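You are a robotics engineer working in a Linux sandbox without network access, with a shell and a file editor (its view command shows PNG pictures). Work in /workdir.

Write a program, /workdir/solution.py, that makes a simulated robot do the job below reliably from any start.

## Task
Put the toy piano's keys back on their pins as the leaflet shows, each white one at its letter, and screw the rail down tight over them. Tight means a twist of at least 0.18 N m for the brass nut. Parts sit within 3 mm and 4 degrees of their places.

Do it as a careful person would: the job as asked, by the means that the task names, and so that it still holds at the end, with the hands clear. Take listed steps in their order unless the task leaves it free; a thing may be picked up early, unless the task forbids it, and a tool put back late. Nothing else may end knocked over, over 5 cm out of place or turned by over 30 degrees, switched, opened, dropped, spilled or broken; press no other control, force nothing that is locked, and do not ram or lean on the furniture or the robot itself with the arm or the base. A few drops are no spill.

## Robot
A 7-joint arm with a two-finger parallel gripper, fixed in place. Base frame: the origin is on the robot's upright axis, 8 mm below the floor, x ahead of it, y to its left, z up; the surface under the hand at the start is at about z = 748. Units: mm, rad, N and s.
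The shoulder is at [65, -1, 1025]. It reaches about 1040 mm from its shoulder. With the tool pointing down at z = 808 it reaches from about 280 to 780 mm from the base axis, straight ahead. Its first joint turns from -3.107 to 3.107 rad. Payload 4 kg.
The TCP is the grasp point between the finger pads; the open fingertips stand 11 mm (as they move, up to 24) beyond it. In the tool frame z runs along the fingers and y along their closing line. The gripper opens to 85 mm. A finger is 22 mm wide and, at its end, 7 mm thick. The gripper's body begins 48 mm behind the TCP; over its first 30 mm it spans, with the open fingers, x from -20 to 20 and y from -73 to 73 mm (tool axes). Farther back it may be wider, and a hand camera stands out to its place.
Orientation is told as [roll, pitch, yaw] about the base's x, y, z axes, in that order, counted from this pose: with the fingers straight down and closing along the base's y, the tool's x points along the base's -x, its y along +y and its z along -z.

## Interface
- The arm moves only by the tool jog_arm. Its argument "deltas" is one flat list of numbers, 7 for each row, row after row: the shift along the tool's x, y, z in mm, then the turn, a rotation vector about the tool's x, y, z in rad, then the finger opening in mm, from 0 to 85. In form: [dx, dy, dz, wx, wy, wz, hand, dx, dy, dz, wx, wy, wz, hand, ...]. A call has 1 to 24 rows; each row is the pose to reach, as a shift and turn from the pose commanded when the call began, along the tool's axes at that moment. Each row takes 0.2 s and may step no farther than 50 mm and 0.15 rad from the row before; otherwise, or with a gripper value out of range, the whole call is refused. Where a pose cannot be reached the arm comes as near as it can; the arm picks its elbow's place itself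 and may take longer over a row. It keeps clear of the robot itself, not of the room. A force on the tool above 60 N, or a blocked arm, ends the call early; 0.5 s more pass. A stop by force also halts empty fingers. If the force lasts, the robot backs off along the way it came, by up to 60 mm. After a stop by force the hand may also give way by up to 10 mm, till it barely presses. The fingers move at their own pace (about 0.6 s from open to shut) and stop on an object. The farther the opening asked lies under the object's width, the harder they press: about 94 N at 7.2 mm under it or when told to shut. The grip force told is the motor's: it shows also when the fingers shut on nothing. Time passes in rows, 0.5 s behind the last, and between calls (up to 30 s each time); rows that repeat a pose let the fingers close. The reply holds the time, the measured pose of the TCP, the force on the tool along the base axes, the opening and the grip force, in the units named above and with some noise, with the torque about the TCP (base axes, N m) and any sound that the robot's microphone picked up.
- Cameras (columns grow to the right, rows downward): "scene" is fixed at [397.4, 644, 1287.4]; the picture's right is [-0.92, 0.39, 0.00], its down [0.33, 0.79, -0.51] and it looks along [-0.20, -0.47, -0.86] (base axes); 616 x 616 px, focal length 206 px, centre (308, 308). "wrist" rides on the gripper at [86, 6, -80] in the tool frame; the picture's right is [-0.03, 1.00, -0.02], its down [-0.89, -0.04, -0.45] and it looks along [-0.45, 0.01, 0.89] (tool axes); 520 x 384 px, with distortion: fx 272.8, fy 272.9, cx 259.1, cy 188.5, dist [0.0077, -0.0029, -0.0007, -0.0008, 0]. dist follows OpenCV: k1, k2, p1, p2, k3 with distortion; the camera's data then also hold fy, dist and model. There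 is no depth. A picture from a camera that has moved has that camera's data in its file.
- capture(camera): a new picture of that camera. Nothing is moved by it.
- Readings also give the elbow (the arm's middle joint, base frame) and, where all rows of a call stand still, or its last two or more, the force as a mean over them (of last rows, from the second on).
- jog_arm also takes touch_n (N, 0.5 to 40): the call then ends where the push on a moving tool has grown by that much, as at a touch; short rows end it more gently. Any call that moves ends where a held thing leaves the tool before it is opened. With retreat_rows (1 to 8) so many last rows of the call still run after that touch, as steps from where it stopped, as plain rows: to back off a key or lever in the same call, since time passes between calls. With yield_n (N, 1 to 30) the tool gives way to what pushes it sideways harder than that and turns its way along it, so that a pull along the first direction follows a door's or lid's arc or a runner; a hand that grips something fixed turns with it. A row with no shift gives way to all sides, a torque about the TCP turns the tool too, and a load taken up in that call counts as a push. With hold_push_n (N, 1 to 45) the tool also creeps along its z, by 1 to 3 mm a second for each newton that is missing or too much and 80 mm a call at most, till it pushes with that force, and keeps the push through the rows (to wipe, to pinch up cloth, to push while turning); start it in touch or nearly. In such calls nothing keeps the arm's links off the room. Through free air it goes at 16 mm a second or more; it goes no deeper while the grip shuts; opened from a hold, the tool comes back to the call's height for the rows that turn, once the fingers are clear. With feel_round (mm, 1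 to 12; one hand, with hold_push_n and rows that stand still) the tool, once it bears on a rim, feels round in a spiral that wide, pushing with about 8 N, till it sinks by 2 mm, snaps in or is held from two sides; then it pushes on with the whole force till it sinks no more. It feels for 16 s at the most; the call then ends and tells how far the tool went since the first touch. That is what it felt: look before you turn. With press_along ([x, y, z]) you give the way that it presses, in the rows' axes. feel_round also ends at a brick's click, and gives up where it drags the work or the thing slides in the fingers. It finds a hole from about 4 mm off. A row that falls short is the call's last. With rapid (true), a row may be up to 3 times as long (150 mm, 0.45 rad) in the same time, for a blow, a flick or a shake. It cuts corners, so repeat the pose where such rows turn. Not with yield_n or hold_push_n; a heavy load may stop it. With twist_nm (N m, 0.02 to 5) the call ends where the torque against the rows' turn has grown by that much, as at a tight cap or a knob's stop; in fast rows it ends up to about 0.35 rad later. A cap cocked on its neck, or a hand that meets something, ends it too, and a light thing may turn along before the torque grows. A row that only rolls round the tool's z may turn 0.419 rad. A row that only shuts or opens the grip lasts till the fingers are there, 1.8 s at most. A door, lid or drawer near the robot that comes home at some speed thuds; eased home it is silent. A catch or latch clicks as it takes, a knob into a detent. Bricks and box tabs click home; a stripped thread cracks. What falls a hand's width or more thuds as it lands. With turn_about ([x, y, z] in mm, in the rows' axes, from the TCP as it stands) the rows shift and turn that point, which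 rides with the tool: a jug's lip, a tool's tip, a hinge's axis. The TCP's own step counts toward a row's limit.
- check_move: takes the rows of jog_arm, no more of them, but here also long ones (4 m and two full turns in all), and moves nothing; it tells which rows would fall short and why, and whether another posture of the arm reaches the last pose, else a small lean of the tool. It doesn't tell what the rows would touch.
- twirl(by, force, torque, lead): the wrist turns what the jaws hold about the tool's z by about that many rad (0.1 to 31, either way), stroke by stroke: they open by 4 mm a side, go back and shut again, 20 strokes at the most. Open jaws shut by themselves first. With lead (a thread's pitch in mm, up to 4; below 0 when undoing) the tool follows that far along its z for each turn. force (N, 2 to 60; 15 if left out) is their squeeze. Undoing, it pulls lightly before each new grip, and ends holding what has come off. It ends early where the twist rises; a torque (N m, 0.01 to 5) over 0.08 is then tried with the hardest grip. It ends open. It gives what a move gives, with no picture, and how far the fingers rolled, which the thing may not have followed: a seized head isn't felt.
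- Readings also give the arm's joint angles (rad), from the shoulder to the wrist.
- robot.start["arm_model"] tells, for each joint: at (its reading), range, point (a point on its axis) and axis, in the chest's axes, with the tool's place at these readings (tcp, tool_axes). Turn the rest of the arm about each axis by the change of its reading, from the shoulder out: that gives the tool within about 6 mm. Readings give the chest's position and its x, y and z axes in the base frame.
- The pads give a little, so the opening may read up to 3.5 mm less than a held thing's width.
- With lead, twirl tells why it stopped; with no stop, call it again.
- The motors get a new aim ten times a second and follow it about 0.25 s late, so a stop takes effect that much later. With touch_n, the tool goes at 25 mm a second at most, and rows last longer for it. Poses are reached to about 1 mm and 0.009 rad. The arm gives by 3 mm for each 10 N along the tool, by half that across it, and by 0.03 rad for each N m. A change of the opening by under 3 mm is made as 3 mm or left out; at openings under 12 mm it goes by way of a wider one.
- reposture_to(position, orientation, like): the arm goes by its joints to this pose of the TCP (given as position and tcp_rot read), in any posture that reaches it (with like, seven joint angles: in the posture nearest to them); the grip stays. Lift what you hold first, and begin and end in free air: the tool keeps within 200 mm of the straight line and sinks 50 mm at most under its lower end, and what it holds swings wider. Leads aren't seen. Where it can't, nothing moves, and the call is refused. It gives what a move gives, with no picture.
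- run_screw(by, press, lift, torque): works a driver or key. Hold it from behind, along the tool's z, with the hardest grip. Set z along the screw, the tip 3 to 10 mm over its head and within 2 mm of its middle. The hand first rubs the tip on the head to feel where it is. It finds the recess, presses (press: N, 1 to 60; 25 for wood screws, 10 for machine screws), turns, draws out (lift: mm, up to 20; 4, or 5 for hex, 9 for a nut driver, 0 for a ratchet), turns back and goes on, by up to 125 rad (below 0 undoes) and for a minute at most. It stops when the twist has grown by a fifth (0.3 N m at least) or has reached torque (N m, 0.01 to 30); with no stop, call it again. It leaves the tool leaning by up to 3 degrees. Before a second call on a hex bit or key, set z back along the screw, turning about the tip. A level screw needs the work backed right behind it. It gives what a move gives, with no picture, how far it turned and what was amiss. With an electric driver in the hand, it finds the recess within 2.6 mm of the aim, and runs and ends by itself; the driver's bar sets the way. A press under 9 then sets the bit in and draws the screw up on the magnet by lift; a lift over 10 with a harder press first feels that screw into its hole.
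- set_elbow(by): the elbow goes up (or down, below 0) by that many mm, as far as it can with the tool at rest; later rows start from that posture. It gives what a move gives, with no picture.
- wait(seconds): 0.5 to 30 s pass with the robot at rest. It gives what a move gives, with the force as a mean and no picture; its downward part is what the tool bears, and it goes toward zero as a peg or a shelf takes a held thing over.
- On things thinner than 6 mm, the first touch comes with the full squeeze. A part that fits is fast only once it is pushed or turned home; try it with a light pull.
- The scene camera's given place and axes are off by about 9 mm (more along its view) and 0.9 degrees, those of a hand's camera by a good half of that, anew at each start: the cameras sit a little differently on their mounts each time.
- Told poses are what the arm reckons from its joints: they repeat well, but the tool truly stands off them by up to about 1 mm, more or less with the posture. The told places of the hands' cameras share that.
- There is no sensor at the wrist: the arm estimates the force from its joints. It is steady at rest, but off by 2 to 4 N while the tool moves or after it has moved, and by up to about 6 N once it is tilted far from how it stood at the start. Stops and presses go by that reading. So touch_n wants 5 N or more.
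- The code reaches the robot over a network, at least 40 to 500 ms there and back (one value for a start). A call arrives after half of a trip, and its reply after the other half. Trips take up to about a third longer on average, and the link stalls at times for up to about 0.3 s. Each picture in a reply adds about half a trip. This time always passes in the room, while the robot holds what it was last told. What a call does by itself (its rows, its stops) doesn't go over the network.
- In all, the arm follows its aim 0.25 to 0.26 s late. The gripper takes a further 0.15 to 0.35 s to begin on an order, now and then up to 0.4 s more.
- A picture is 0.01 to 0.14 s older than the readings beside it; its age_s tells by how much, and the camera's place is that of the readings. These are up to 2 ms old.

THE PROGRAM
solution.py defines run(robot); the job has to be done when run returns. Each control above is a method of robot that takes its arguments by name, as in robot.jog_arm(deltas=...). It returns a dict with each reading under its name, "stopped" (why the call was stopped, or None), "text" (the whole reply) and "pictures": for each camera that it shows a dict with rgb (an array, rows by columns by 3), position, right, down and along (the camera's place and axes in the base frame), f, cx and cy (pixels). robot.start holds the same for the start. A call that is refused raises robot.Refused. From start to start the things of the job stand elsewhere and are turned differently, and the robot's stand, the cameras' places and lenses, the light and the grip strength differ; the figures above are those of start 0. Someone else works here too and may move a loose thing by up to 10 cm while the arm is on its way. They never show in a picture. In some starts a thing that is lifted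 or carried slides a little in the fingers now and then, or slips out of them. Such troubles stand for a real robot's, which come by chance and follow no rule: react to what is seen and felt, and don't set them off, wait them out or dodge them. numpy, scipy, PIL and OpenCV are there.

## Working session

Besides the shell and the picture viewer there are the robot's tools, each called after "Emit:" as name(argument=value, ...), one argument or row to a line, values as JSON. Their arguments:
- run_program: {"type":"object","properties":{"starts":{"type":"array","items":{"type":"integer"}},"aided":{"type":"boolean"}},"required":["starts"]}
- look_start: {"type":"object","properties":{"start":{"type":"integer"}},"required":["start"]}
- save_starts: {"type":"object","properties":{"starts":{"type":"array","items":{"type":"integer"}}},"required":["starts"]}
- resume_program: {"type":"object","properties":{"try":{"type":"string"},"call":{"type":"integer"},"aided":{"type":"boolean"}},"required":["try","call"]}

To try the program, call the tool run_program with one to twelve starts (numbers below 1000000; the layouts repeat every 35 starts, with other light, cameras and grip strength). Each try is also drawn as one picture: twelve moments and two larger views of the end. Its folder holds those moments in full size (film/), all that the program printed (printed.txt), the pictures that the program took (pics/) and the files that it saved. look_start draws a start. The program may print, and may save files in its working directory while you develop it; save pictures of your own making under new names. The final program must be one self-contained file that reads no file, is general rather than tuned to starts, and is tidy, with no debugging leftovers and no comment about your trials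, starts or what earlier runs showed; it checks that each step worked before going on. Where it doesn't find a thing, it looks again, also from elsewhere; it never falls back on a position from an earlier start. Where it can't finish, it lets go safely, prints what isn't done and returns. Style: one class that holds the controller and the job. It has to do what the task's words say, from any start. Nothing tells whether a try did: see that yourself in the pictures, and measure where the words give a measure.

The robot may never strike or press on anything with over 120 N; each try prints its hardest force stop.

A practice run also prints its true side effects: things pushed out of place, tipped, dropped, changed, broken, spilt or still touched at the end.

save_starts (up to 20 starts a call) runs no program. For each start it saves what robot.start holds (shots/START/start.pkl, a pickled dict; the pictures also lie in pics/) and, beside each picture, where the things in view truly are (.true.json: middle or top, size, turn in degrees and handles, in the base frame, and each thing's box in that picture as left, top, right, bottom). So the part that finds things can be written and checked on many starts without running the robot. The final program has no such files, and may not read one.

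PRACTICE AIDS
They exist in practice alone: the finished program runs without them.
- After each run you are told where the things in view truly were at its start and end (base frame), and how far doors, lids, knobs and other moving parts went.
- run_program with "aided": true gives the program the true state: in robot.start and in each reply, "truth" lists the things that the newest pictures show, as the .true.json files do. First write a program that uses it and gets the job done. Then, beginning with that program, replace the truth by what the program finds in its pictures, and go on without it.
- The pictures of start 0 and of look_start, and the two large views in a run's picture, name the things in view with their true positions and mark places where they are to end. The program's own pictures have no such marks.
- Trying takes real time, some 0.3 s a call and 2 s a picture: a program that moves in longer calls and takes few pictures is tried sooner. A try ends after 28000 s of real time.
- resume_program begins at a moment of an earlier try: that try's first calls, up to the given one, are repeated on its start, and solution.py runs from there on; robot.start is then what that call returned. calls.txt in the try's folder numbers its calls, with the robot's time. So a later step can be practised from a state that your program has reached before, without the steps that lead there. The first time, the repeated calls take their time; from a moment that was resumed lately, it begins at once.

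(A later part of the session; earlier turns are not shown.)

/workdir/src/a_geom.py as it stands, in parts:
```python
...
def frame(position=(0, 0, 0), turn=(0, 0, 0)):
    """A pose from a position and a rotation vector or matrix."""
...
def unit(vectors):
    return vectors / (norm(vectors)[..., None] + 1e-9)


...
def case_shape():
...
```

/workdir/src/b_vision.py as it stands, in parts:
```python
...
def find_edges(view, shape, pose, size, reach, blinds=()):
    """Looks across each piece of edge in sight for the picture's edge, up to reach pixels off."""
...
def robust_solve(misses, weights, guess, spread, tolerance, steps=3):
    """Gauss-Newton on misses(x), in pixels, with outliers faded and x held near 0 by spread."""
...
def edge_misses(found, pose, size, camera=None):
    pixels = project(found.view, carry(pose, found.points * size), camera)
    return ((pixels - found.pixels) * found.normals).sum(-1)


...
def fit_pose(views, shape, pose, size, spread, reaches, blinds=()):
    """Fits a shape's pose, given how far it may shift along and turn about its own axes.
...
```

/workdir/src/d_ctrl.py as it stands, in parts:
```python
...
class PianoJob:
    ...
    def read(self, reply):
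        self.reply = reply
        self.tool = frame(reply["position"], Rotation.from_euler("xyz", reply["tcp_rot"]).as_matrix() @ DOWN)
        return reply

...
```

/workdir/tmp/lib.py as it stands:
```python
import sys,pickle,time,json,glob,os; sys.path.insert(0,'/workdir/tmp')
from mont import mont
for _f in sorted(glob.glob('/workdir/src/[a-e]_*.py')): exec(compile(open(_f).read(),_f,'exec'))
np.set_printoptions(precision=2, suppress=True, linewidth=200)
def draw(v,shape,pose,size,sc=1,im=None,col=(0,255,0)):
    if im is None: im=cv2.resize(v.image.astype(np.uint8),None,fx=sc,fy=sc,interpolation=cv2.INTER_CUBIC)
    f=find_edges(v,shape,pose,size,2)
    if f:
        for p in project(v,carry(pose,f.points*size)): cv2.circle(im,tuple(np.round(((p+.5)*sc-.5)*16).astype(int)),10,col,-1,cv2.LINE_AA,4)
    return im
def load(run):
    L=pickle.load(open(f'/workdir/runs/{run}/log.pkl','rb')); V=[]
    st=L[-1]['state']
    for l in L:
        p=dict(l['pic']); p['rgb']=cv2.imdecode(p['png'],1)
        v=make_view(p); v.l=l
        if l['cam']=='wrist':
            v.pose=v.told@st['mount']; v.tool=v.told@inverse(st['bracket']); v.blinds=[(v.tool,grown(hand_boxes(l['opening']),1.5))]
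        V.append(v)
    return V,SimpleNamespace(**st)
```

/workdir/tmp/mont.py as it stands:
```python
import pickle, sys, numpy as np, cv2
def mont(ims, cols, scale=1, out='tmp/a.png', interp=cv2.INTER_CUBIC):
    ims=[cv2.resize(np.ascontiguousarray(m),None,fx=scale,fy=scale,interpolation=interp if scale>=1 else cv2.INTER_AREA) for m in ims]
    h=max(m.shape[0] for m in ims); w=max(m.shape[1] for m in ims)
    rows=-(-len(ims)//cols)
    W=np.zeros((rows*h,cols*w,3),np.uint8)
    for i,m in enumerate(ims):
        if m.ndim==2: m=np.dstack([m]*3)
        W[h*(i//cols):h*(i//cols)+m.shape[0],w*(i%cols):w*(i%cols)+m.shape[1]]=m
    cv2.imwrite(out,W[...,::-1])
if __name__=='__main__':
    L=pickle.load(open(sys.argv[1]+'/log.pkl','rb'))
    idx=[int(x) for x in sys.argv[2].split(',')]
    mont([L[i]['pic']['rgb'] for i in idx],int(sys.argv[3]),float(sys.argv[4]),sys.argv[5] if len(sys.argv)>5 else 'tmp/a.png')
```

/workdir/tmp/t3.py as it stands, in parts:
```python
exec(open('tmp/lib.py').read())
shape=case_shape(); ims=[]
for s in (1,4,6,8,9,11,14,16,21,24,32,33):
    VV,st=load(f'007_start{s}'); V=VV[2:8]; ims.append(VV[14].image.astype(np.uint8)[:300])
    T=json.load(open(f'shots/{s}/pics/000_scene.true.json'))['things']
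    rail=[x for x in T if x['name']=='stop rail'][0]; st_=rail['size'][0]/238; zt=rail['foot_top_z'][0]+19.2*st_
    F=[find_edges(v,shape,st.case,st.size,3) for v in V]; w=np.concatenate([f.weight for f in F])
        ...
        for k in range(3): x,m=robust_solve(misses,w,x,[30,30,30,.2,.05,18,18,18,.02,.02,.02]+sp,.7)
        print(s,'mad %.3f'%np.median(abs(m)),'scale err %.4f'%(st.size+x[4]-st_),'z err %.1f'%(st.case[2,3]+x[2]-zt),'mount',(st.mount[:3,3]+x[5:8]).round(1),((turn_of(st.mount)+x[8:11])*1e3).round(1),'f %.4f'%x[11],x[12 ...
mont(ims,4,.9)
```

View /workdir/tmp/a.png

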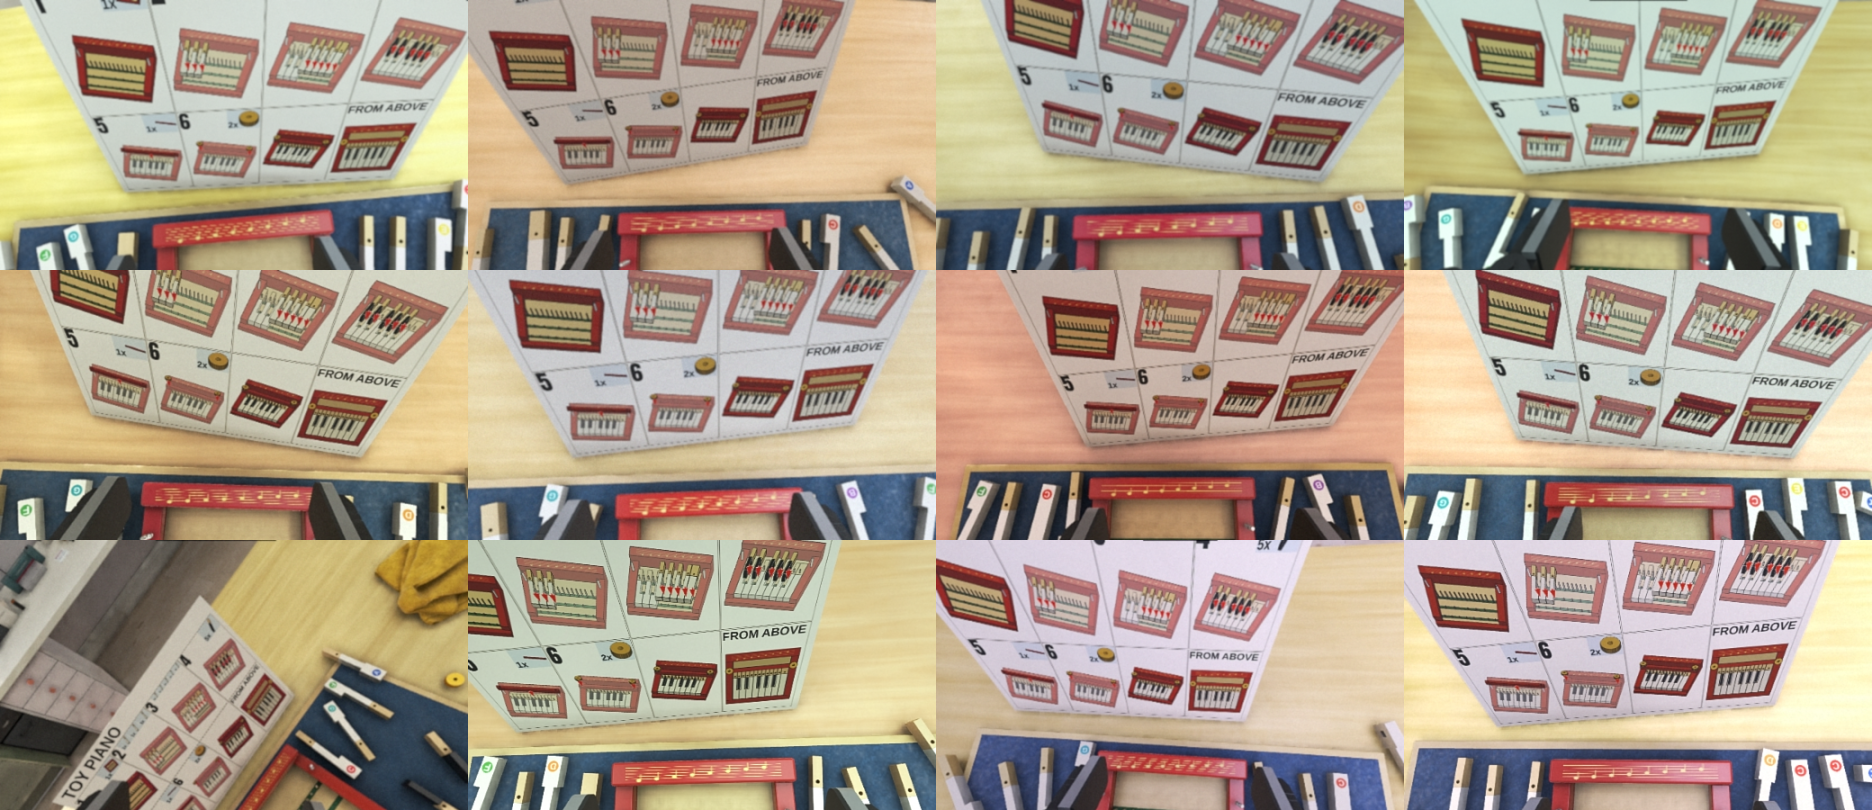

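```bash
cd /workdir; cat > tmp/t4.py <<'E'
exec(open('tmp/lib.py').read())
shape=case_shape(); E=shape.edges
# groups
ys=(-108.5, -93.8, -84.2, -48.8, -39.2, -4.8, 4.8, 63.0)
B=[]; names=[]
def add(n,m,vec): 
    b=np.zeros((len(E),3)); b[m]=vec if np.ndim(vec)==1 else vec[m]; B.append(b); names.append(n)
isl=(abs(E[:,4])<1e-9)&(abs(E[:,3])>3)
for y in ys:
    if y not in(-93.8,): add('y%g'%y,isl&(abs(E[:,1]-y)<.01),[0,1,0])
disc=(E[:,1]<-109)
add('discy',disc,[0,1,0]); add('discx',disc,E[:,:3]*[1/58.75,0,0]); add('discz',disc,[0,0,1])
rad=np.c_[E[:,4],-E[:,3],0*E[:,0]]; add('discr',disc,unit(rad))
add('feltz',isl&(E[:,1]>-100)&(E[:,1]<10),[0,0,1])
side=abs(abs(E[:,0])-94.5)<.01; add('side',side,np.sign(E[:,:3])*[1,0,0])
stud=E[:,6]!=0; add('study',stud,[0,1,0])
B=np.array(B); print(names); R=[]
for s in (1,4,6,8,9,11,14,16,21,24,32,33):
    VV,st=load(f'007_start{s}'); V=VV[2:8]+[VV[10]]+([VV[15]] if s!=21 else [])
    sizes={x['name']:x['size'] for v in VV for x in v.l['truth']}
    P=[fit_pose([v],shape,st.case,st.size,(5,5,5,.02,.02,.02),(3,2,1.5))[0] for v in V]
    F=[find_edges(v,shape,p,st.size,2) for v,p in zip(V,P)]; w=np.concatenate([f.weight for f in F])
    f0=V[0].focal.copy(); c0=V[0].centre.copy(); pts=[f.points for f in F]; n=len(B)
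    def misses(x):
        d=np.tensordot(x[3:3+n],B,1); out=[]
        for i,f in enumerate(F):
            f.view.focal=f0*(1+x[0]); f.view.centre=c0+x[1:3]; f.points=pts[i]+d[f.index]
            y=x[3+n+6*i:9+n+6*i]
            out.append(edge_misses(f,P[i]@frame(y[:3],y[3:]),st.size))
        return np.concatenate(out)
    x=np.zeros(3+n+6*len(V))
    for k in range(3): x,m=robust_solve(misses,w,x,[.05,20,20]+[3]*n+[20,20,20,.1,.1,.1]*len(V),.7)
    print(s,'mad %.3f'%np.median(abs(m)),'f %.4f'%x[0],x[1:3].round(1),x[3:3+n], sizes.get('toy piano case'), sizes['stop rail'][0], round(st.size*238,1)); R.append(x[:3+n])
print(np.mean(R,0)); print(sizes)
E
python3 tmp/t4.py
```

```text
['y-108.5', 'y-84.2', 'y-48.8', 'y-39.2', 'y-4.8', 'y4.8', 'y63', 'discy', 'discx', 'discz', 'discr', 'feltz', 'side', 'study']
1 mad 0.104 f 0.0000 [-0.5  0.4] [ 0.21 -0.11 -0.14 -0.23 -0.34 -0.3  -0.64 -0.2  -0.2  -0.07 -0.02  0.13 -0.84 -0.48] None 233.0 233.8
4 mad 0.118 f 0.0042 [-0.4  1.3] [ 0.24 -0.13 -0.14 -0.27 -0.32 -0.24 -0.56 -0.28 -0.19 -0.11 -0.06  0.13 -0.65 -0.53] None 233.0 232.9
6 mad 0.113 f -0.0013 [-0.6 -0.9] [ 0.23 -0.09 -0.08 -0.13 -0.2  -0.12 -0.49 -0.27 -0.05 -0.21 -0.02 -0.02 -0.66 -0.14] None 231.0 229.5
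8 mad 0.130 f 0.0061 [-0.5  1.1] [ 0.03 -0.24 -0.11 -0.34 -0.36 -0.32 -0.61 -0.46 -0.07 -0.23 -0.05  0.33 -0.69 -0.69] None 229.0 231.1
9 mad 0.100 f 0.0072 [-0.3  2.2] [ 0.41  0.15 -0.14  0.03 -0.31 -0.12 -0.36 -0.01 -0.13  0.04 -0.14  0.26 -0.71 -0.41] None 232.0 232.8
11 mad 0.105 f 0.0044 [-0.3  0.9] [ 0.25 -0.04 -0.17 -0.2  -0.39 -0.3  -0.47 -0.18 -0.16 -0.09 -0.04  0.27 -0.75 -0.39] None 226.0 224.8
14 mad 0.092 f 0.0041 [-0.3 -0.5] [ 0.48  0.16 -0.17 -0.03 -0.41 -0.13 -0.83 -0.02 -0.13 -0.15 -0.13  0.06 -0.97 -0.18] None 233.0 231.3
16 mad 0.097 f 0.0023 [-0.6  0.8] [ 0.43  0.14 -0.17 -0.   -0.35 -0.08 -0.38 -0.05 -0.22  0.   -0.12  0.19 -0.66 -0.43] None 235.0 235.7
21 mad 0.129 f 0.0041 [-0.9  1.7] [-0.02 -0.19  0.31  0.07  0.48  0.42  0.69 -0.52  0.19  0.58  0.    0.09  0.43 -0.01] None 227.0 224.2
24 mad 0.067 f -0.0003 [-0.2 -0.9] [ 0.62  0.36 -0.03  0.34 -0.05  0.34 -0.02  0.04  0.01 -0.03 -0.17  0.03 -0.55  0.18] None 225.0 224.2
32 mad 0.095 f 0.0020 [-0.1  0.5] [ 0.28  0.05 -0.09 -0.03 -0.25 -0.08 -0.22 -0.23 -0.06 -0.03 -0.06  0.27 -0.56 -0.34] None 224.0 225.0
33 mad 0.087 f 0.0010 [-0.5 -0.4] [ 0.59  0.31 -0.02  0.25 -0.11  0.23 -0.18  0.02 -0.05 -0.04 -0.16  0.02 -0.58  0.12] None 226.0 224.5
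[ 0.   -0.43  0.51  0.31  0.03 -0.08 -0.04 -0.22 -0.06 -0.34 -0.18 -0.09 -0.03 -0.08  0.15 -0.6  -0.28]
{'white piano key': [21.0, 135.0, 17.0], 'black piano key': [12.0, 92.0, 28.0], 'stop rail': [226.0, 15.0, 17.0], 'brass nut': [25.0, 23.0, 14.0]}
```

```bash
cd /workdir && ls && cat src/a_geom.py
```

```text
base.py
pics
runs
shots
solution.py
src
start0
tmp
"""Puts the toy piano's keys on their pins and screws the stop rail down over them.

Lengths are in mm and angles in rad.  A pose is a 4 x 4 matrix in the base frame.
The piano's frame lies on its key bed, in the middle of the row of pivot pins, with
x towards the treble and y towards the back.  A part's frame lies in its bottom face,
at its hole (the rail's: midway between its holes), with y along the part.
"""
from types import SimpleNamespace

import cv2
import numpy as np
from scipy import ndimage
from scipy.optimize import least_squares
from scipy.spatial.transform import Rotation

# The toy's proportions.  Its true size is measured and multiplies all of them.
PITCH = 23.5
GAP = 1.0
KEY_HEIGHT, SHARP_HEIGHT = 18.0, 29.0
TAIL, SEAM, SHOULDER, LETTER, FRONT = 35.0, -8.0, -63.0, -92.0, -107.0
BED_HEIGHT, MAT_HEIGHT = 19.2, 9.2
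PIN_TOP, STUD_TOP = 31.5, 49.0
STUD_X, STUD_Y = 107.0, 26.0
RAIL_END, RAIL_WIDTH = 119.0, 16.0
NUT_RADIUS, NUT_HEIGHT = 13.3, 15.0
NAMES = ["C", "C#", "D", "D#", "E", "F", "F#", "G", "G#", "A", "A#", "B", "high C"]
WHITES = [name for name in NAMES if "#" not in name]
SLOTS = np.array([0.6] * 5 + [4 / 7] * 7 + [1.0]) * PITCH
SLOT = dict(zip(NAMES, SLOTS))
PIN_X = dict(zip(NAMES, np.cumsum(SLOTS) - SLOTS / 2 - 4 * PITCH))
HEAD_X = {name: (i - 3.5) * PITCH for i, name in enumerate(WHITES)}

TABLE_GUESS = 742.0
SIZE_GUESS = 0.96
DOWN = np.diag([-1.0, 1.0, -1.0])
X, Y, Z = np.eye(3)


# ---------------------------------------------------------------- geometry

def frame(position=(0, 0, 0), turn=(0, 0, 0)):
    """A pose from a position and a rotation vector or matrix."""
    pose = np.eye(4)
    turn = np.asarray(turn, float)
    pose[:3, :3] = turn if turn.ndim == 2 else cv2.Rodrigues(turn)[0]
    pose[:3, 3] = position
    return pose


def inverse(pose):
    return frame(-pose[:3, 3] @ pose[:3, :3], pose[:3, :3].T)


def carry(pose, points):
    return np.asarray(points) @ pose[:3, :3].T + pose[:3, 3]


def turn_of(pose):
    return Rotation.from_matrix(pose[:3, :3]).as_rotvec()


def norm(vectors):
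    return np.linalg.norm(vectors, axis=-1)


def unit(vectors):
    return vectors / (norm(vectors)[..., None] + 1e-9)


def wrap(angle):
    return (angle + np.pi) % (2 * np.pi) - np.pi


def heading(vector):
    return np.arctan2(vector[1], vector[0])


def raised(pose, by):
    return frame(by * Z) @ pose


def shadowed(eye, points, pose, boxes):
    """Which points the boxes (given in the frame pose) hide from the eye."""
    back = inverse(pose)
    eye = carry(back, eye)
    rays = carry(back, points) - eye + 1e-9
    t = (boxes[:, :, None, :] - eye) / rays
    enter = np.minimum(t[:, 0], t[:, 1]).max(-1)
    leave = np.maximum(t[:, 0], t[:, 1]).min(-1)
    return ((enter < leave) & (enter < 1) & (leave > 0)).any(0)


def box_distance(points, pose, boxes):
    """Signed distance from each point to the nearest of the boxes."""
    local = carry(inverse(pose), points)
    over = np.maximum(boxes[:, None, 0] - local, local - boxes[:, None, 1])
    return (norm(np.maximum(over, 0)) + np.minimum(over.max(-1), 0)).min(0)


def grown(boxes, by):
    return boxes + np.array([[-by], [by]])


# ---------------------------------------------------------------- shapes
# An edge is cut into pieces.  A piece is a row: middle, half its length as a vector,
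# and a radius, which is not zero for the outline of a rod.

def line(a, b, radius=0.0, piece=7.0):
    a, b = np.array(a, float), np.array(b, float)
    length = norm(b - a)
    count = max(1, round(length / piece))
    half = (b - a) / length * (length - 2.4) / (2 * count)
    return [[*(a + b) / 2 + (2 * i + 1 - count) * half, *half, radius] for i in range(count)]


def ring(middle, radius, count=12):
    angles = np.arange(count) * 2 * np.pi / count
    return [[*np.add(middle, [radius * c, radius * s, 0]), -0.15 * radius * s, 0.15 * radius * c, 0, 0]
            for c, s in zip(np.cos(angles), np.sin(angles))]


def loop(corners):
    return [row for a, b in zip(corners, [*corners[1:], corners[0]])
            if norm(np.subtract(a, b)) > 3 for row in line(a, b)]


def prism(outline, bottom, top):
    edges = loop([(x, y, bottom) for x, y in outline]) + loop([(x, y, top) for x, y in outline])
    return edges + [row for x, y in outline for row in line((x, y, bottom), (x, y, top))]


def case_shape():
    edges = []
    for y in (-108.5, -93.8, -84.2, -48.8, -39.2, -4.8, 4.8, 63.0):
        edges += line((-90, y, 0), (90, y, 0), piece=12)
    for name in WHITES[1:-1]:
        edges += ring((HEAD_X[name], -119.0, 0), 8.3)
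    for side in (-1, 1):
        edges += line((side * 94.5, -106, 0), (side * 94.5, 60, 0))
        for radius in (-3.0, 3.0):
            edges += line((side * STUD_X, STUD_Y, 22), (side * STUD_X, STUD_Y, 47), radius, 4)
    boxes = [[(-119, -111, -BED_HEIGHT), (-95, 63, 18)], [(95, -111, -BED_HEIGHT), (119, 63, 18)],
             [(-119, 63, -BED_HEIGHT), (119, 92, 48.5)], [(-119, -130, -BED_HEIGHT), (119, 63, 0)]]
    return SimpleNamespace(edges=np.array(edges), boxes=np.array(boxes, float))


def tip_reach(opening):
    """How far the fingertips stand beyond the TCP."""
    return np.sqrt(57.0 ** 2 - (opening / 2 - 6) ** 2) - 32.8


def hand_boxes(opening):
    """The gripper as boxes in the tool's frame."""
    tip, pad = tip_reach(opening), opening / 2
    finger = np.array([[(-11, pad, tip - 12), (11, pad + 7.5, tip)],
                       [(-11, pad, tip - 38), (11, pad + 14, tip - 12)],
                       [(-20, min(pad, 12), -48), (20, min(pad + 45, 73), tip - 38)]])
    other = (finger * (1, -1, 1))
    return np.concatenate([finger, np.sort(other, axis=1), [[(-38, -73, -120), (38, 73, -48)]]])
```

```bash
cd /workdir && cat src/b_vision.py
```

```text
# ---------------------------------------------------------------- pictures

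def make_view(picture):
    axes = np.array([picture["right"], picture["down"], picture["along"]]).T
    told = frame(picture["position"], Rotation.from_matrix(axes).as_matrix())
    return SimpleNamespace(
        image=picture["rgb"].astype(np.float32), told=told, pose=told, blinds=[],
        focal=np.array([picture["f"], picture.get("fy", picture["f"])]),
        centre=np.array([picture["cx"], picture["cy"]]), lens=picture.get("dist", np.zeros(5)))


def project(view, points, pose=None):
    pose = view.pose if pose is None else pose
    local = (points - pose[:3, 3]) @ pose[:3, :3]
    depth = np.maximum(local[..., 2], 1e-3)
    x, y = np.clip(local[..., 0] / depth, -1.6, 1.6), np.clip(local[..., 1] / depth, -1.6, 1.6)
    k1, k2, p1, p2, k3 = view.lens
    r2 = np.minimum(x * x + y * y, 2.0)
    radial = 1 + r2 * (k1 + r2 * (k2 + r2 * k3))
    bent = np.stack([x * radial + 2 * p1 * x * y + p2 * (r2 + 2 * x * x),
                     y * radial + 2 * p2 * x * y + p1 * (r2 + 2 * y * y)], -1)
    return bent * view.focal + view.centre


def in_sight(view, points, blinds=()):
    """Which points lie in the picture, hidden neither by the hand nor by the blinds."""
    pixels = project(view, points)
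    seen = ((pixels > 5) & (pixels < np.array(view.image.shape[1::-1]) - 6)).all(-1)
    for pose, boxes in [*view.blinds, *blinds]:
        seen[seen] = ~shadowed(view.pose[:3, 3], points[seen], pose, boxes)
    return seen


def sample(image, pixels, how=cv2.INTER_LINEAR):
    """The image's values at pixels, an array of shape (rows, ..., 2)."""
    grid = pixels.reshape(len(pixels), -1, 2).astype(np.float32)
    values = cv2.remap(image, grid, None, how, borderMode=cv2.BORDER_REPLICATE)
    return values.reshape(pixels.shape[:-1] + image.shape[2:])


def plan_view(view, plane, half, step):
    """The picture laid onto the xy plane of a pose: colours, where seen, and the points."""
    xs, ys = np.meshgrid(*(np.arange(-h, h + 1e-6, step) for h in half))
    points = carry(plane, np.dstack([xs, ys, 0 * xs]))
    coarse = points[::3, ::3]
    seen = in_sight(view, coarse.reshape(-1, 3)).reshape(coarse.shape[:2])
    seen = seen.repeat(3, 0).repeat(3, 1)[:xs.shape[0], :xs.shape[1]]
    return sample(view.image, project(view, points)), seen, points


def spot_case(view, middle, half, size):
    """The likeliest pose of the red case on its blue mat, and a score from 0 to 1."""
    step = 5.0
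    colours, seen, points = plan_view(view, frame(middle), (half, half), step)
    r, g, b = np.log(colours + 8).transpose(2, 0, 1)
    red = (np.clip((r - g - 0.25) / 0.2, 0, 1) * (g - b < 0.3) * seen).astype(np.float32)
    blue = (np.clip((b - r - 0.1) / 0.15, 0, 1) * seen).astype(np.float32)
    wood = ((1 - red) * (1 - blue) * seen).astype(np.float32)
    xs, ys = np.meshgrid(*[np.arange(-45, 46) * step / size] * 2)
    best = (0.0, np.eye(4))
    for yaw in np.radians(np.arange(0, 360, 4)):
        x = np.abs(xs * np.cos(yaw) + ys * np.sin(yaw))
        y = ys * np.cos(yaw) - xs * np.sin(yaw)
        case = (x < 119) & (y > -130) & (y < 92)
        bed = (x < 95) & (y > -108) & (y < 63)
        zones = (red, case & ~bed & (y > -108)), (wood, bed), (blue, ~case & (x < 150) & (y > -160) & (y < 60))
        score = np.prod([cv2.filter2D(layer, -1, (zone / zone.sum()).astype(np.float32))
                         for layer, zone in zones], axis=0)
        peak = np.unravel_index(score.argmax(), score.shape)
        if score[peak] > best[0]:
            best = (score[peak], frame(points[peak], yaw * Z))
    return best[1], best[0]


def find_edges(view, shape, pose, size, reach, blinds=()):
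    """Looks across each piece of edge in sight for the picture's edge, up to reach pixels off."""
    eye = carry(inverse(pose), view.pose[:3, 3]) / size
    middles, halves, radii = shape.edges[:, :3], shape.edges[:, 3:6], shape.edges[:, 6:]
    middles = middles + radii * unit(np.cross(halves, middles - eye))
    own = (pose, grown(shape.boxes * size, -0.1))
    index = np.flatnonzero(in_sight(view, carry(pose, middles * size), [own, *blinds]))
    if len(index) == 0:
        return None
    spread = np.linspace(-0.8, 0.8, 5)[:, None]
    pixels = project(view, carry(pose, (middles[index, None] + spread * halves[index, None]) * size))
    normals = unit(pixels[:, -1] - pixels[:, 0])[:, ::-1] * (1, -1)
    offsets = np.arange(-reach - 1.5, reach + 1.6, 0.5)
    across = pixels[:, :, None] + offsets[:, None] * normals[:, None, None]
    profile = sample(view.image, across, cv2.INTER_CUBIC).mean(1)
    slope = norm(profile[:, 3:] - profile[:, :-3])
    left, mid, right = slope[:, :-2], slope[:, 1:-1], slope[:, 2:]
    places = offsets[1:-4] + 0.75
    merit = np.sqrt(mid) * (mid >= left) * (mid > right) * np.exp(-0.5 * (places / reach) ** 2)
    pick = np.arange(len(index)), merit.argmax(1)
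    bend = np.minimum(left[pick] + right[pick] - 2 * mid[pick], -1e-6)
    shift = places[pick[1]] + np.clip(0.25 * (left[pick] - right[pick]) / bend, -0.3, 0.3)
    weight = np.clip((mid[pick] - 3) / 12, 0, 1) * (merit[pick] > 0)
    return SimpleNamespace(view=view, index=index, points=middles[index], normals=normals, shift=shift,
                           pixels=pixels[:, 2] + shift[:, None] * normals, weight=weight)


def robust_solve(misses, weights, guess, spread, tolerance, steps=3):
    """Gauss-Newton on misses(x), in pixels, with outliers faded and x held near 0 by spread."""
    x = np.array(guess, float)
    spread = np.asarray(spread, float)
    miss = misses(x)
    slopes = np.array([(misses(x + step) - miss) / 1e-3 for step in np.diag(spread * 1e-3)]).T
    for _ in range(steps):
        trust = weights / (1 + (miss / tolerance) ** 2) ** 2 / max(tolerance, 0.7) ** 2
        normal = slopes.T @ (slopes * trust[:, None]) + np.eye(len(x))
        step = -np.linalg.solve(normal, slopes.T @ (trust * miss) + x / spread)
        x, miss = x + step * spread, miss + slopes @ step
    return x, miss


def edge_misses(found, pose, size, camera=None):
    pixels = project(found.view, carry(pose, found.points * size), camera)
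    return ((pixels - found.pixels) * found.normals).sum(-1)


def best_placing(view, shape, poses, size):
    """Of many poses close to one another, the one whose edges lie best on the picture's."""
    found = find_edges(view, shape, poses[len(poses) // 2], size, 1)
    if found is None:
        return poses[len(poses) // 2]
    pixels = project(view, np.array([carry(pose, found.points * size) for pose in poses]))
    step = norm(sample(view.image, pixels + 1.5 * found.normals) - sample(view.image, pixels - 1.5 * found.normals))
    return poses[np.sqrt(step).sum(1).argmax()]


def fit_pose(views, shape, pose, size, spread, reaches, blinds=()):
    """Fits a shape's pose, given how far it may shift along and turn about its own axes.

    Returns the pose and the share of the edges in sight that the pictures bear out.
    """
    pivot = frame(shape.edges[:, :3].mean(0) * size)
    x, share = np.zeros(6), 0.0

    def state(x):
        return pose @ pivot @ frame(x[:3], x[3:]) @ inverse(pivot)

    def misses(x):
        placed = state(x)
        return np.concatenate([edge_misses(f, placed, size) for f in found])

    for reach in reaches:
        found = [f for f in (find_edges(view, shape, state(x), size, reach, blinds) for view in views) if f]
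        if not found:
            return pose, 0.0
        weights = np.concatenate([f.weight for f in found])
        x, miss = robust_solve(misses, weights, x, spread, reach / 2)
        share = np.mean((np.abs(miss) < 1) & (weights > 0.2))
    return state(x), share


def align_case(view, pose, size):
    """The case's pose as one picture shows it, from a guess that may be 25 mm off."""
    shape = case_shape()
    shifts = np.arange(-28, 29, 2)
    best = (pose, 0.0)
    for depth in (0, -9, 9, -18, 18, -27, 27):
        poses = [frame(view.pose[:3, :3] @ (a, b, depth)) @ pose for a in shifts for b in shifts]
        fitted = fit_pose([view], shape, best_placing(view, shape, poses, size), size,
                          (10, 10, 10, 0.02, 0.02, 0.05), (5, 5, 4, 3, 2, 1.5))
        best = max(best, fitted, key=lambda result: result[1])
        if best[1] > 0.9:
            break
    return best


def calibrate(views, poses, size, mount):
    """Fits the level case's pose and size together with the hand camera's mounting error.

    poses holds the case's pose as each view alone shows it.  Returns the three results and
    the share of the case's edges that the pictures bear out.
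    """
    shape, first = case_shape(), frame(poses[0][:3, 3], heading(poses[0][:, 0]) * Z)
    spread = [30, 30, 30, 0.2, 0.05, 8, 8, 8, 0.02, 0.02, 0.02]
    x = np.r_[0, 0, 0, 0, size - SIZE_GUESS, mount[:3, 3], turn_of(mount)]

    def state(x):
        return first @ frame(x[:3], x[3] * Z), SIZE_GUESS + x[4], frame(x[5:8], x[8:])

    def misses(x):
        case, scale, error = state(x)
        return np.concatenate([edge_misses(f, case, scale, f.view.told @ error) for f in found])

    for tolerances in ((30, 5, 2), (1,), (0.7,)):
        found = [find_edges(view, shape, pose, size, 2) for view, pose in zip(views, poses)]
        weights = np.concatenate([f.weight for f in found])
        for tolerance in tolerances:
            x, miss = robust_solve(misses, weights, x, spread, tolerance)
        case, size, mount = state(x)
        poses = [case] * len(views)
        for view in views:
            view.pose = view.told @ mount
    return case, size, mount, np.mean((np.abs(miss) < 1) & (weights > 0.2))
```

```bash
cd /workdir && cat src/d_ctrl.py src/z_debug.py src/exp1.py tmp/lib.py; cat base.py
```

```text
# ---------------------------------------------------------------- the job

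class Unfinished(Exception):
    """The job can't be carried on."""


class PianoJob:
    """Drives the arm and its cameras through the leaflet's steps."""

    def __init__(self, robot):
        self.robot = robot
        self.read(robot.start)
        self.aim = self.tool
        self.opening = min(85.0, self.reply["opening"])
        self.shoulder = np.array(self.reply["chest position"]) + (60, 0, 0)
        self.bracket = inverse(self.tool) @ make_view(self.picture("wrist")).told
        self.mount = np.eye(4)
        self.case = np.eye(4)
        self.size = SIZE_GUESS

    # ------------------------------------------------------------ moving

    def read(self, reply):
        self.reply = reply
        self.tool = frame(reply["position"], Rotation.from_euler("xyz", reply["tcp_rot"]).as_matrix() @ DOWN)
        return reply

    def follow(self, poses, **options):
        """Leads the tool through poses, one row each.  Returns why it stopped, or None."""
        for first in range(0, len(poses), 24):
            start, rows = self.aim, poses[first:first + 24]
            steps = [inverse(start) @ pose for pose in rows]
            deltas = [float(v) for step in steps for v in (*step[:3, 3], *turn_of(step), self.opening)]
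            stopped = self.read(self.robot.jog_arm(deltas=deltas, **options))["stopped"]
            self.aim = frame(rows[-1][:3, 3], turn_of(rows[-1]))
            if stopped:
                way = unit(self.aim[:3, 3] - start[:3, 3])
                self.aim[:3, 3] += way * (way @ (self.tool[:3, 3] - self.aim[:3, 3]))
            off = inverse(self.aim) @ self.tool
            if stopped and (norm(off[:3, 3]) > 2.5 or norm(turn_of(off)) > 0.02):
                self.aim = self.tool
            if stopped:
                return stopped
        return None

    def twist(self, pose):
        """How far the wrist is turned from the middle of its range at a pose."""
        return wrap(heading(pose[:, 1]) + np.pi / 2 - heading(pose[:3, 3] - self.shoulder))

    def move(self, goal, opening=None, stride=45.0, rest=0, **options):
        """Goes straight to a pose, turning the way round that the wrist allows."""
        if opening is not None:
            self.opening = opening
        start = self.aim
        before, after = self.twist(start), self.twist(goal)
        if abs(before) > 2 and before * self.reply["joint angles"][6] < 0:
            before -= np.sign(before) * 2 * np.pi
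        spin = wrap(heading(goal[:, 1]) - heading(start[:, 1]))
        if abs(before + wrap(after - before)) < np.pi + 0.2:
            after = before + wrap(after - before)
        sweep = wrap(heading(goal[:3, 3] - self.shoulder) - heading(start[:3, 3] - self.shoulder))
        spin += 2 * np.pi * round((after - before + sweep - spin) / (2 * np.pi))
        lean = turn_of(inverse(start) @ frame(turn=-spin * Z) @ goal)
        shift = goal[:3, 3] - start[:3, 3]
        count = int(max(norm(shift) / stride, (abs(spin) + norm(lean)) / 0.14)) + 1
        shares = np.arange(1, count + 1) / count
        if count > 2 and stride > 20:
            shares = np.r_[shares - 0.5 / count, 1]
        poses = [frame(start[:3, 3] + u * shift, u * spin * Z) @ frame(turn=start[:3, :3]) @ frame(turn=u * lean)
                 for u in shares]
        return self.follow(poses + poses[-1:] * rest, **options)

    def reaches(self, pose):
        return 270 < norm(carry(pose, -310 * Z) - self.shoulder) < 718

    # ------------------------------------------------------------ looking

    def picture(self, camera):
        return self.robot.capture(camera=camera)["pictures"][camera]

    def snap(self):
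        view = make_view(self.picture("wrist"))
        view.pose = view.told @ self.mount
        view.tool = view.told @ inverse(self.bracket)
        view.blinds = [(view.tool, grown(hand_boxes(self.reply["opening"]), 1.5))]
        return view

    def viewpoint(self, target, distance, yaw, slant=0.0):
        """The tool's pose for a look at target from the side yaw, slant off the vertical."""
        camera = self.bracket @ self.mount
        sight = camera[:3, :3] @ unit(np.array([0, -0.12, 1]))
        lean = -np.arctan2(sight[0], sight[2]) - slant
        pose = frame(target, yaw * Z) @ frame(turn=np.pi * X) @ frame(turn=lean * Y)
        pose = pose @ frame(-distance * sight - camera[:3, 3])
        outward = unit((target - self.shoulder) * (1, 1, 0))
        for _ in range(30):
            if self.reaches(pose):
                break
            way = np.sign(norm(carry(pose, -310 * Z) - self.shoulder) - 500)
            pose = frame(target, 0.03 * way * np.cross(outward, Z)) @ frame(-target) @ pose
        return pose

    def look(self, target, distance, yaw, slant=0.0):
        self.move(self.viewpoint(target, distance, yaw, slant), rest=1)
        return self.snap()

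    def find_case(self):
        """Finds the case and calibrates the hand camera on it."""
        height = TABLE_GUESS + 42
        guess, _ = spot_case(make_view(self.picture("scene")), (200, 0, height), 750, self.size)
        spots = [guess[:3, 3]] + [np.array([560 * np.cos(a), 560 * np.sin(a), height]) for a in (0.8, 0, -0.8, 1.5)]
        for spot in spots:
            for _ in range(2):
                view = self.look(spot, 420, heading(spot))
                case, score = spot_case(view, spot, 400, self.size)
                spot, off = case[:3, 3], norm(case[:3, 3] - spot)
                if score < 0.1 or off < 90:
                    break
            if score > 0.2 and self.measure_case(view, raised(case, -12)):
                return
        raise Unfinished("the piano is not to be seen")

    def measure_case(self, overview, guess):
        case, share = align_case(overview, guess, self.size)
        if share < 0.7:
            return False
        views, poses = [overview], [case]
        back = heading(case[:, 1])
        for distance, side, slant in ((240, 1.5, 0.6), (230, 1.1, -0.1), (230, -1.1, -0.1), (240, -1.5, 0.6),
                                      (215, 0, 0.35)):
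            view = self.look(carry(case, (0, -30, 0)), distance, back + side, slant)
            pose, share = align_case(view, case, self.size)
            if share > 0.75:
                views.append(view)
                poses.append(pose)
        if len(views) < 5:
            return False
        *result, share = calibrate(views, poses, self.size, self.mount)
        print('calib', len(views), share, result[1], result[0][:3,3], result[2][:3,3], turn_of(result[2])*1000)  #DBG
        if share > 0.8:
            self.case, self.size, self.mount = result
        return share > 0.8

import pickle, time, traceback
np.set_printoptions(precision=2, suppress=True, linewidth=200)
class Spy:
    def __init__(s, robot):
        s._r = robot; s.start = robot.start; s.Refused = robot.Refused; s.log = []; s.last = robot.start
    def __getattr__(s, name):
        f = getattr(s._r, name)
        def call(**kw):
            r = f(**kw)
            if name == 'capture':
                p = dict(r['pictures'][kw['camera']])
                p['png'] = cv2.imencode('.png', p.pop('rgb'))[1]
                s.log.append(dict(cam=kw['camera'], pic=p, truth=r.get('truth'), opening=s.last['opening'], clock=s.last['clock'],
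                                  tag='/'.join(x.name for x in traceback.extract_stack()[-7:-2]),
                                  state={k: getattr(getattr(s, '__dict__').get('job'), k, None) for k in ('mount', 'case', 'size', 'bracket')}))
            elif 'position' in r: s.last = r
            return r
        return call
def run(robot):
    spy = Spy(robot); t0 = time.time()
    job = spy.job = PianoJob(spy)
    try:
        experiment(job)
    finally:
        pickle.dump(spy.log, open('log.pkl', 'wb'))
        print('real', round(time.time() - t0), 'cpu', round(time.process_time()), 'pics', len(spy.log))
def experiment(s):
    s.find_case()
    back = heading(s.case[:, 1])
    for x, y, d in ((-250, 20, 330), (-370, -120, 330), (0, -160, 330), (340, -140, 330), (420, 20, 330), (240, 10, 330)):
        s.look(carry(s.case, (x, y, 0)), d, back)
        if s.reply['stopped']: print(s.reply['joint angles'], s.reply['stopped'])
    s.look(carry(s.case, (0, 180, 60)), 330, back, -0.35)
    s.move(s.case @ frame((0, -65, 120), np.pi/2*Z) @ frame(turn=np.pi*X), opening=13)
    goal = s.case @ frame((0, -65, 40), np.pi/2*Z) @ frame(turn=np.pi*X)
    s.move(goal, rest=1)
    e = inverse(goal) @ s.tool
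    print('err', e[:3, 3], turn_of(e) * 1000, s.reply['force'])
    s.snap()
    for z in (27, 25, 23, 21):
        s.move(raised(goal, z - 40), stride=4, rest=2)
        print((inverse(s.case) @ s.tool)[2, 3].round(1), s.reply['force'][2], end='; ')
    s.move(raised(goal, 60))
import sys,pickle,time,json,glob,os; sys.path.insert(0,'/workdir/tmp')
from mont import mont
for _f in sorted(glob.glob('/workdir/src/[a-e]_*.py')): exec(compile(open(_f).read(),_f,'exec'))
np.set_printoptions(precision=2, suppress=True, linewidth=200)
def draw(v,shape,pose,size,sc=1,im=None,col=(0,255,0)):
    if im is None: im=cv2.resize(v.image.astype(np.uint8),None,fx=sc,fy=sc,interpolation=cv2.INTER_CUBIC)
    f=find_edges(v,shape,pose,size,2)
    if f:
        for p in project(v,carry(pose,f.points*size)): cv2.circle(im,tuple(np.round(((p+.5)*sc-.5)*16).astype(int)),10,col,-1,cv2.LINE_AA,4)
    return im
def load(run):
    L=pickle.load(open(f'/workdir/runs/{run}/log.pkl','rb')); V=[]
    st=L[-1]['state']
    for l in L:
        p=dict(l['pic']); p['rgb']=cv2.imdecode(p['png'],1)
        v=make_view(p); v.l=l
        if l['cam']=='wrist':
            v.pose=v.told@st['mount']; v.tool=v.told@inverse(st['bracket']); v.blinds=[(v.tool,grown(hand_boxes(l['opening']),1.5))]
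        V.append(v)
    return V,SimpleNamespace(**st)
import pickle, time
import numpy as np
from scipy.spatial.transform import Rotation as Rot
R0 = np.diag([-1., 1., -1.])
def rot_of(rpy): return Rot.from_euler('xyz', rpy).as_matrix() @ R0
def down(yaw, pitch=0.): return rot_of([0, pitch, yaw])
class Base:
    def __init__(s, robot):
        s.robot = robot; s.n = 0; s.log = []
        s.note(robot.start)
        w = robot.start['pictures'].get('wrist') or robot.capture(camera='wrist')['pictures']['wrist']
        s.cam_p = s.R.T @ (w['position'] - s.p)
        s.cam_R = s.R.T @ np.array([w['right'], w['down'], w['along']]).T
        s.hand = robot.start['opening'] if robot.start['opening'] < 84 else 85
    def note(s, r):
        s.r = r
        if 'position' in r:
            s.p = np.array(r['position']); s.R = rot_of(r['tcp_rot'])
        return r
    def move(s, p, R=None, hand=None, step=45., hold=0, **kw):
        R = s.R if R is None else R
        if hand is not None: s.hand = hand
        while True:
            d = s.R.T @ (np.array(p) - s.p); w = Rot.from_matrix(s.R.T @ R).as_rotvec()
            n = int(max(1, np.ceil(np.linalg.norm(d) / step), np.ceil(np.linalg.norm(w) / .14)))
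            rows = [list(d * min(k, n) / n) + list(w * min(k, n) / n) + [s.hand] for k in range(1, min(n + hold, 24) + 1)]
            r = s.note(s.robot.jog_arm(deltas=[float(x) for q in rows for x in q], **kw))
            if r['stopped']: print('stopped', r['stopped'])
            if n <= 24 or r['stopped']: return r
    def shot(s, tag, cam='wrist'):
        r = s.robot.capture(camera=cam)
        s.log.append(dict(tag=tag, pic=r['pictures'][cam], p=s.p, R=s.R, truth=r.get('truth'), q=s.r.get('joint angles')))
        return r
    def save(s):
        pickle.dump(s.log, open('log.pkl', 'wb'))
    def aim(s, target, dist, R):
        along = R @ s.cam_R[:, 2]
        return s.move(np.array(target) - along * dist - R @ s.cam_p, R)
from scipy.optimize import least_squares
def rpy_of(R): return Rot.from_matrix(R @ R0.T).as_euler('xyz')
def fk(m, q):
    R = np.eye(3); t = np.zeros(3)
    Rs = Rot.from_rotvec(np.array(m['axis']) * (np.array(q) - m['at'])[:, None]).as_matrix()
    for Rj, pj in zip(Rs, np.array(m['point'])):
        t = t + R @ (pj - Rj @ pj); R = R @ Rj
    return R @ m['tcp'] + t, R @ np.array(m['tool_axes']).T
def ik(m, chest, p, R):
    lo, hi = np.array(m['range']).T
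    az = np.arctan2(p[1], p[0] - 60); yaw = np.arctan2(R[1, 0], R[0, 0])
    q7 = (yaw - az + np.pi) % (2*np.pi) - np.pi
    best = None
    for sw in (0, .5, -.5):
        q0 = np.clip([az + sw, .5, sw, 1.5, 0, 1.1, q7], lo + .07, hi - .07)
        def res(q):
            pp, RR = fk(m, q)
            return np.r_[pp + chest - p, 300 * Rot.from_matrix(RR @ R.T).as_rotvec(), 1.0 * q[2], 1.0 * q[4]]
        r = least_squares(res, q0, bounds=(lo + .06, hi - .06))
        if best is None or r.cost < best.cost: best = r
        if best.cost < .1: break
    return best.x, np.linalg.norm(best.fun[:6])
def posture(b, p, R):
    st = b.robot.start
    q, e = ik(st['arm_model'], np.array(st['chest position']), np.array(p), R)
    r = b.note(b.robot.reposture_to(position=[float(x) for x in p], orientation=[float(x) for x in rpy_of(R)], like=[float(x) for x in q]))
    print('posture', np.round(q, 2), round(e, 1), r['joint angles'], np.round(b.p - p, 1), r['clock'])
    return r
```

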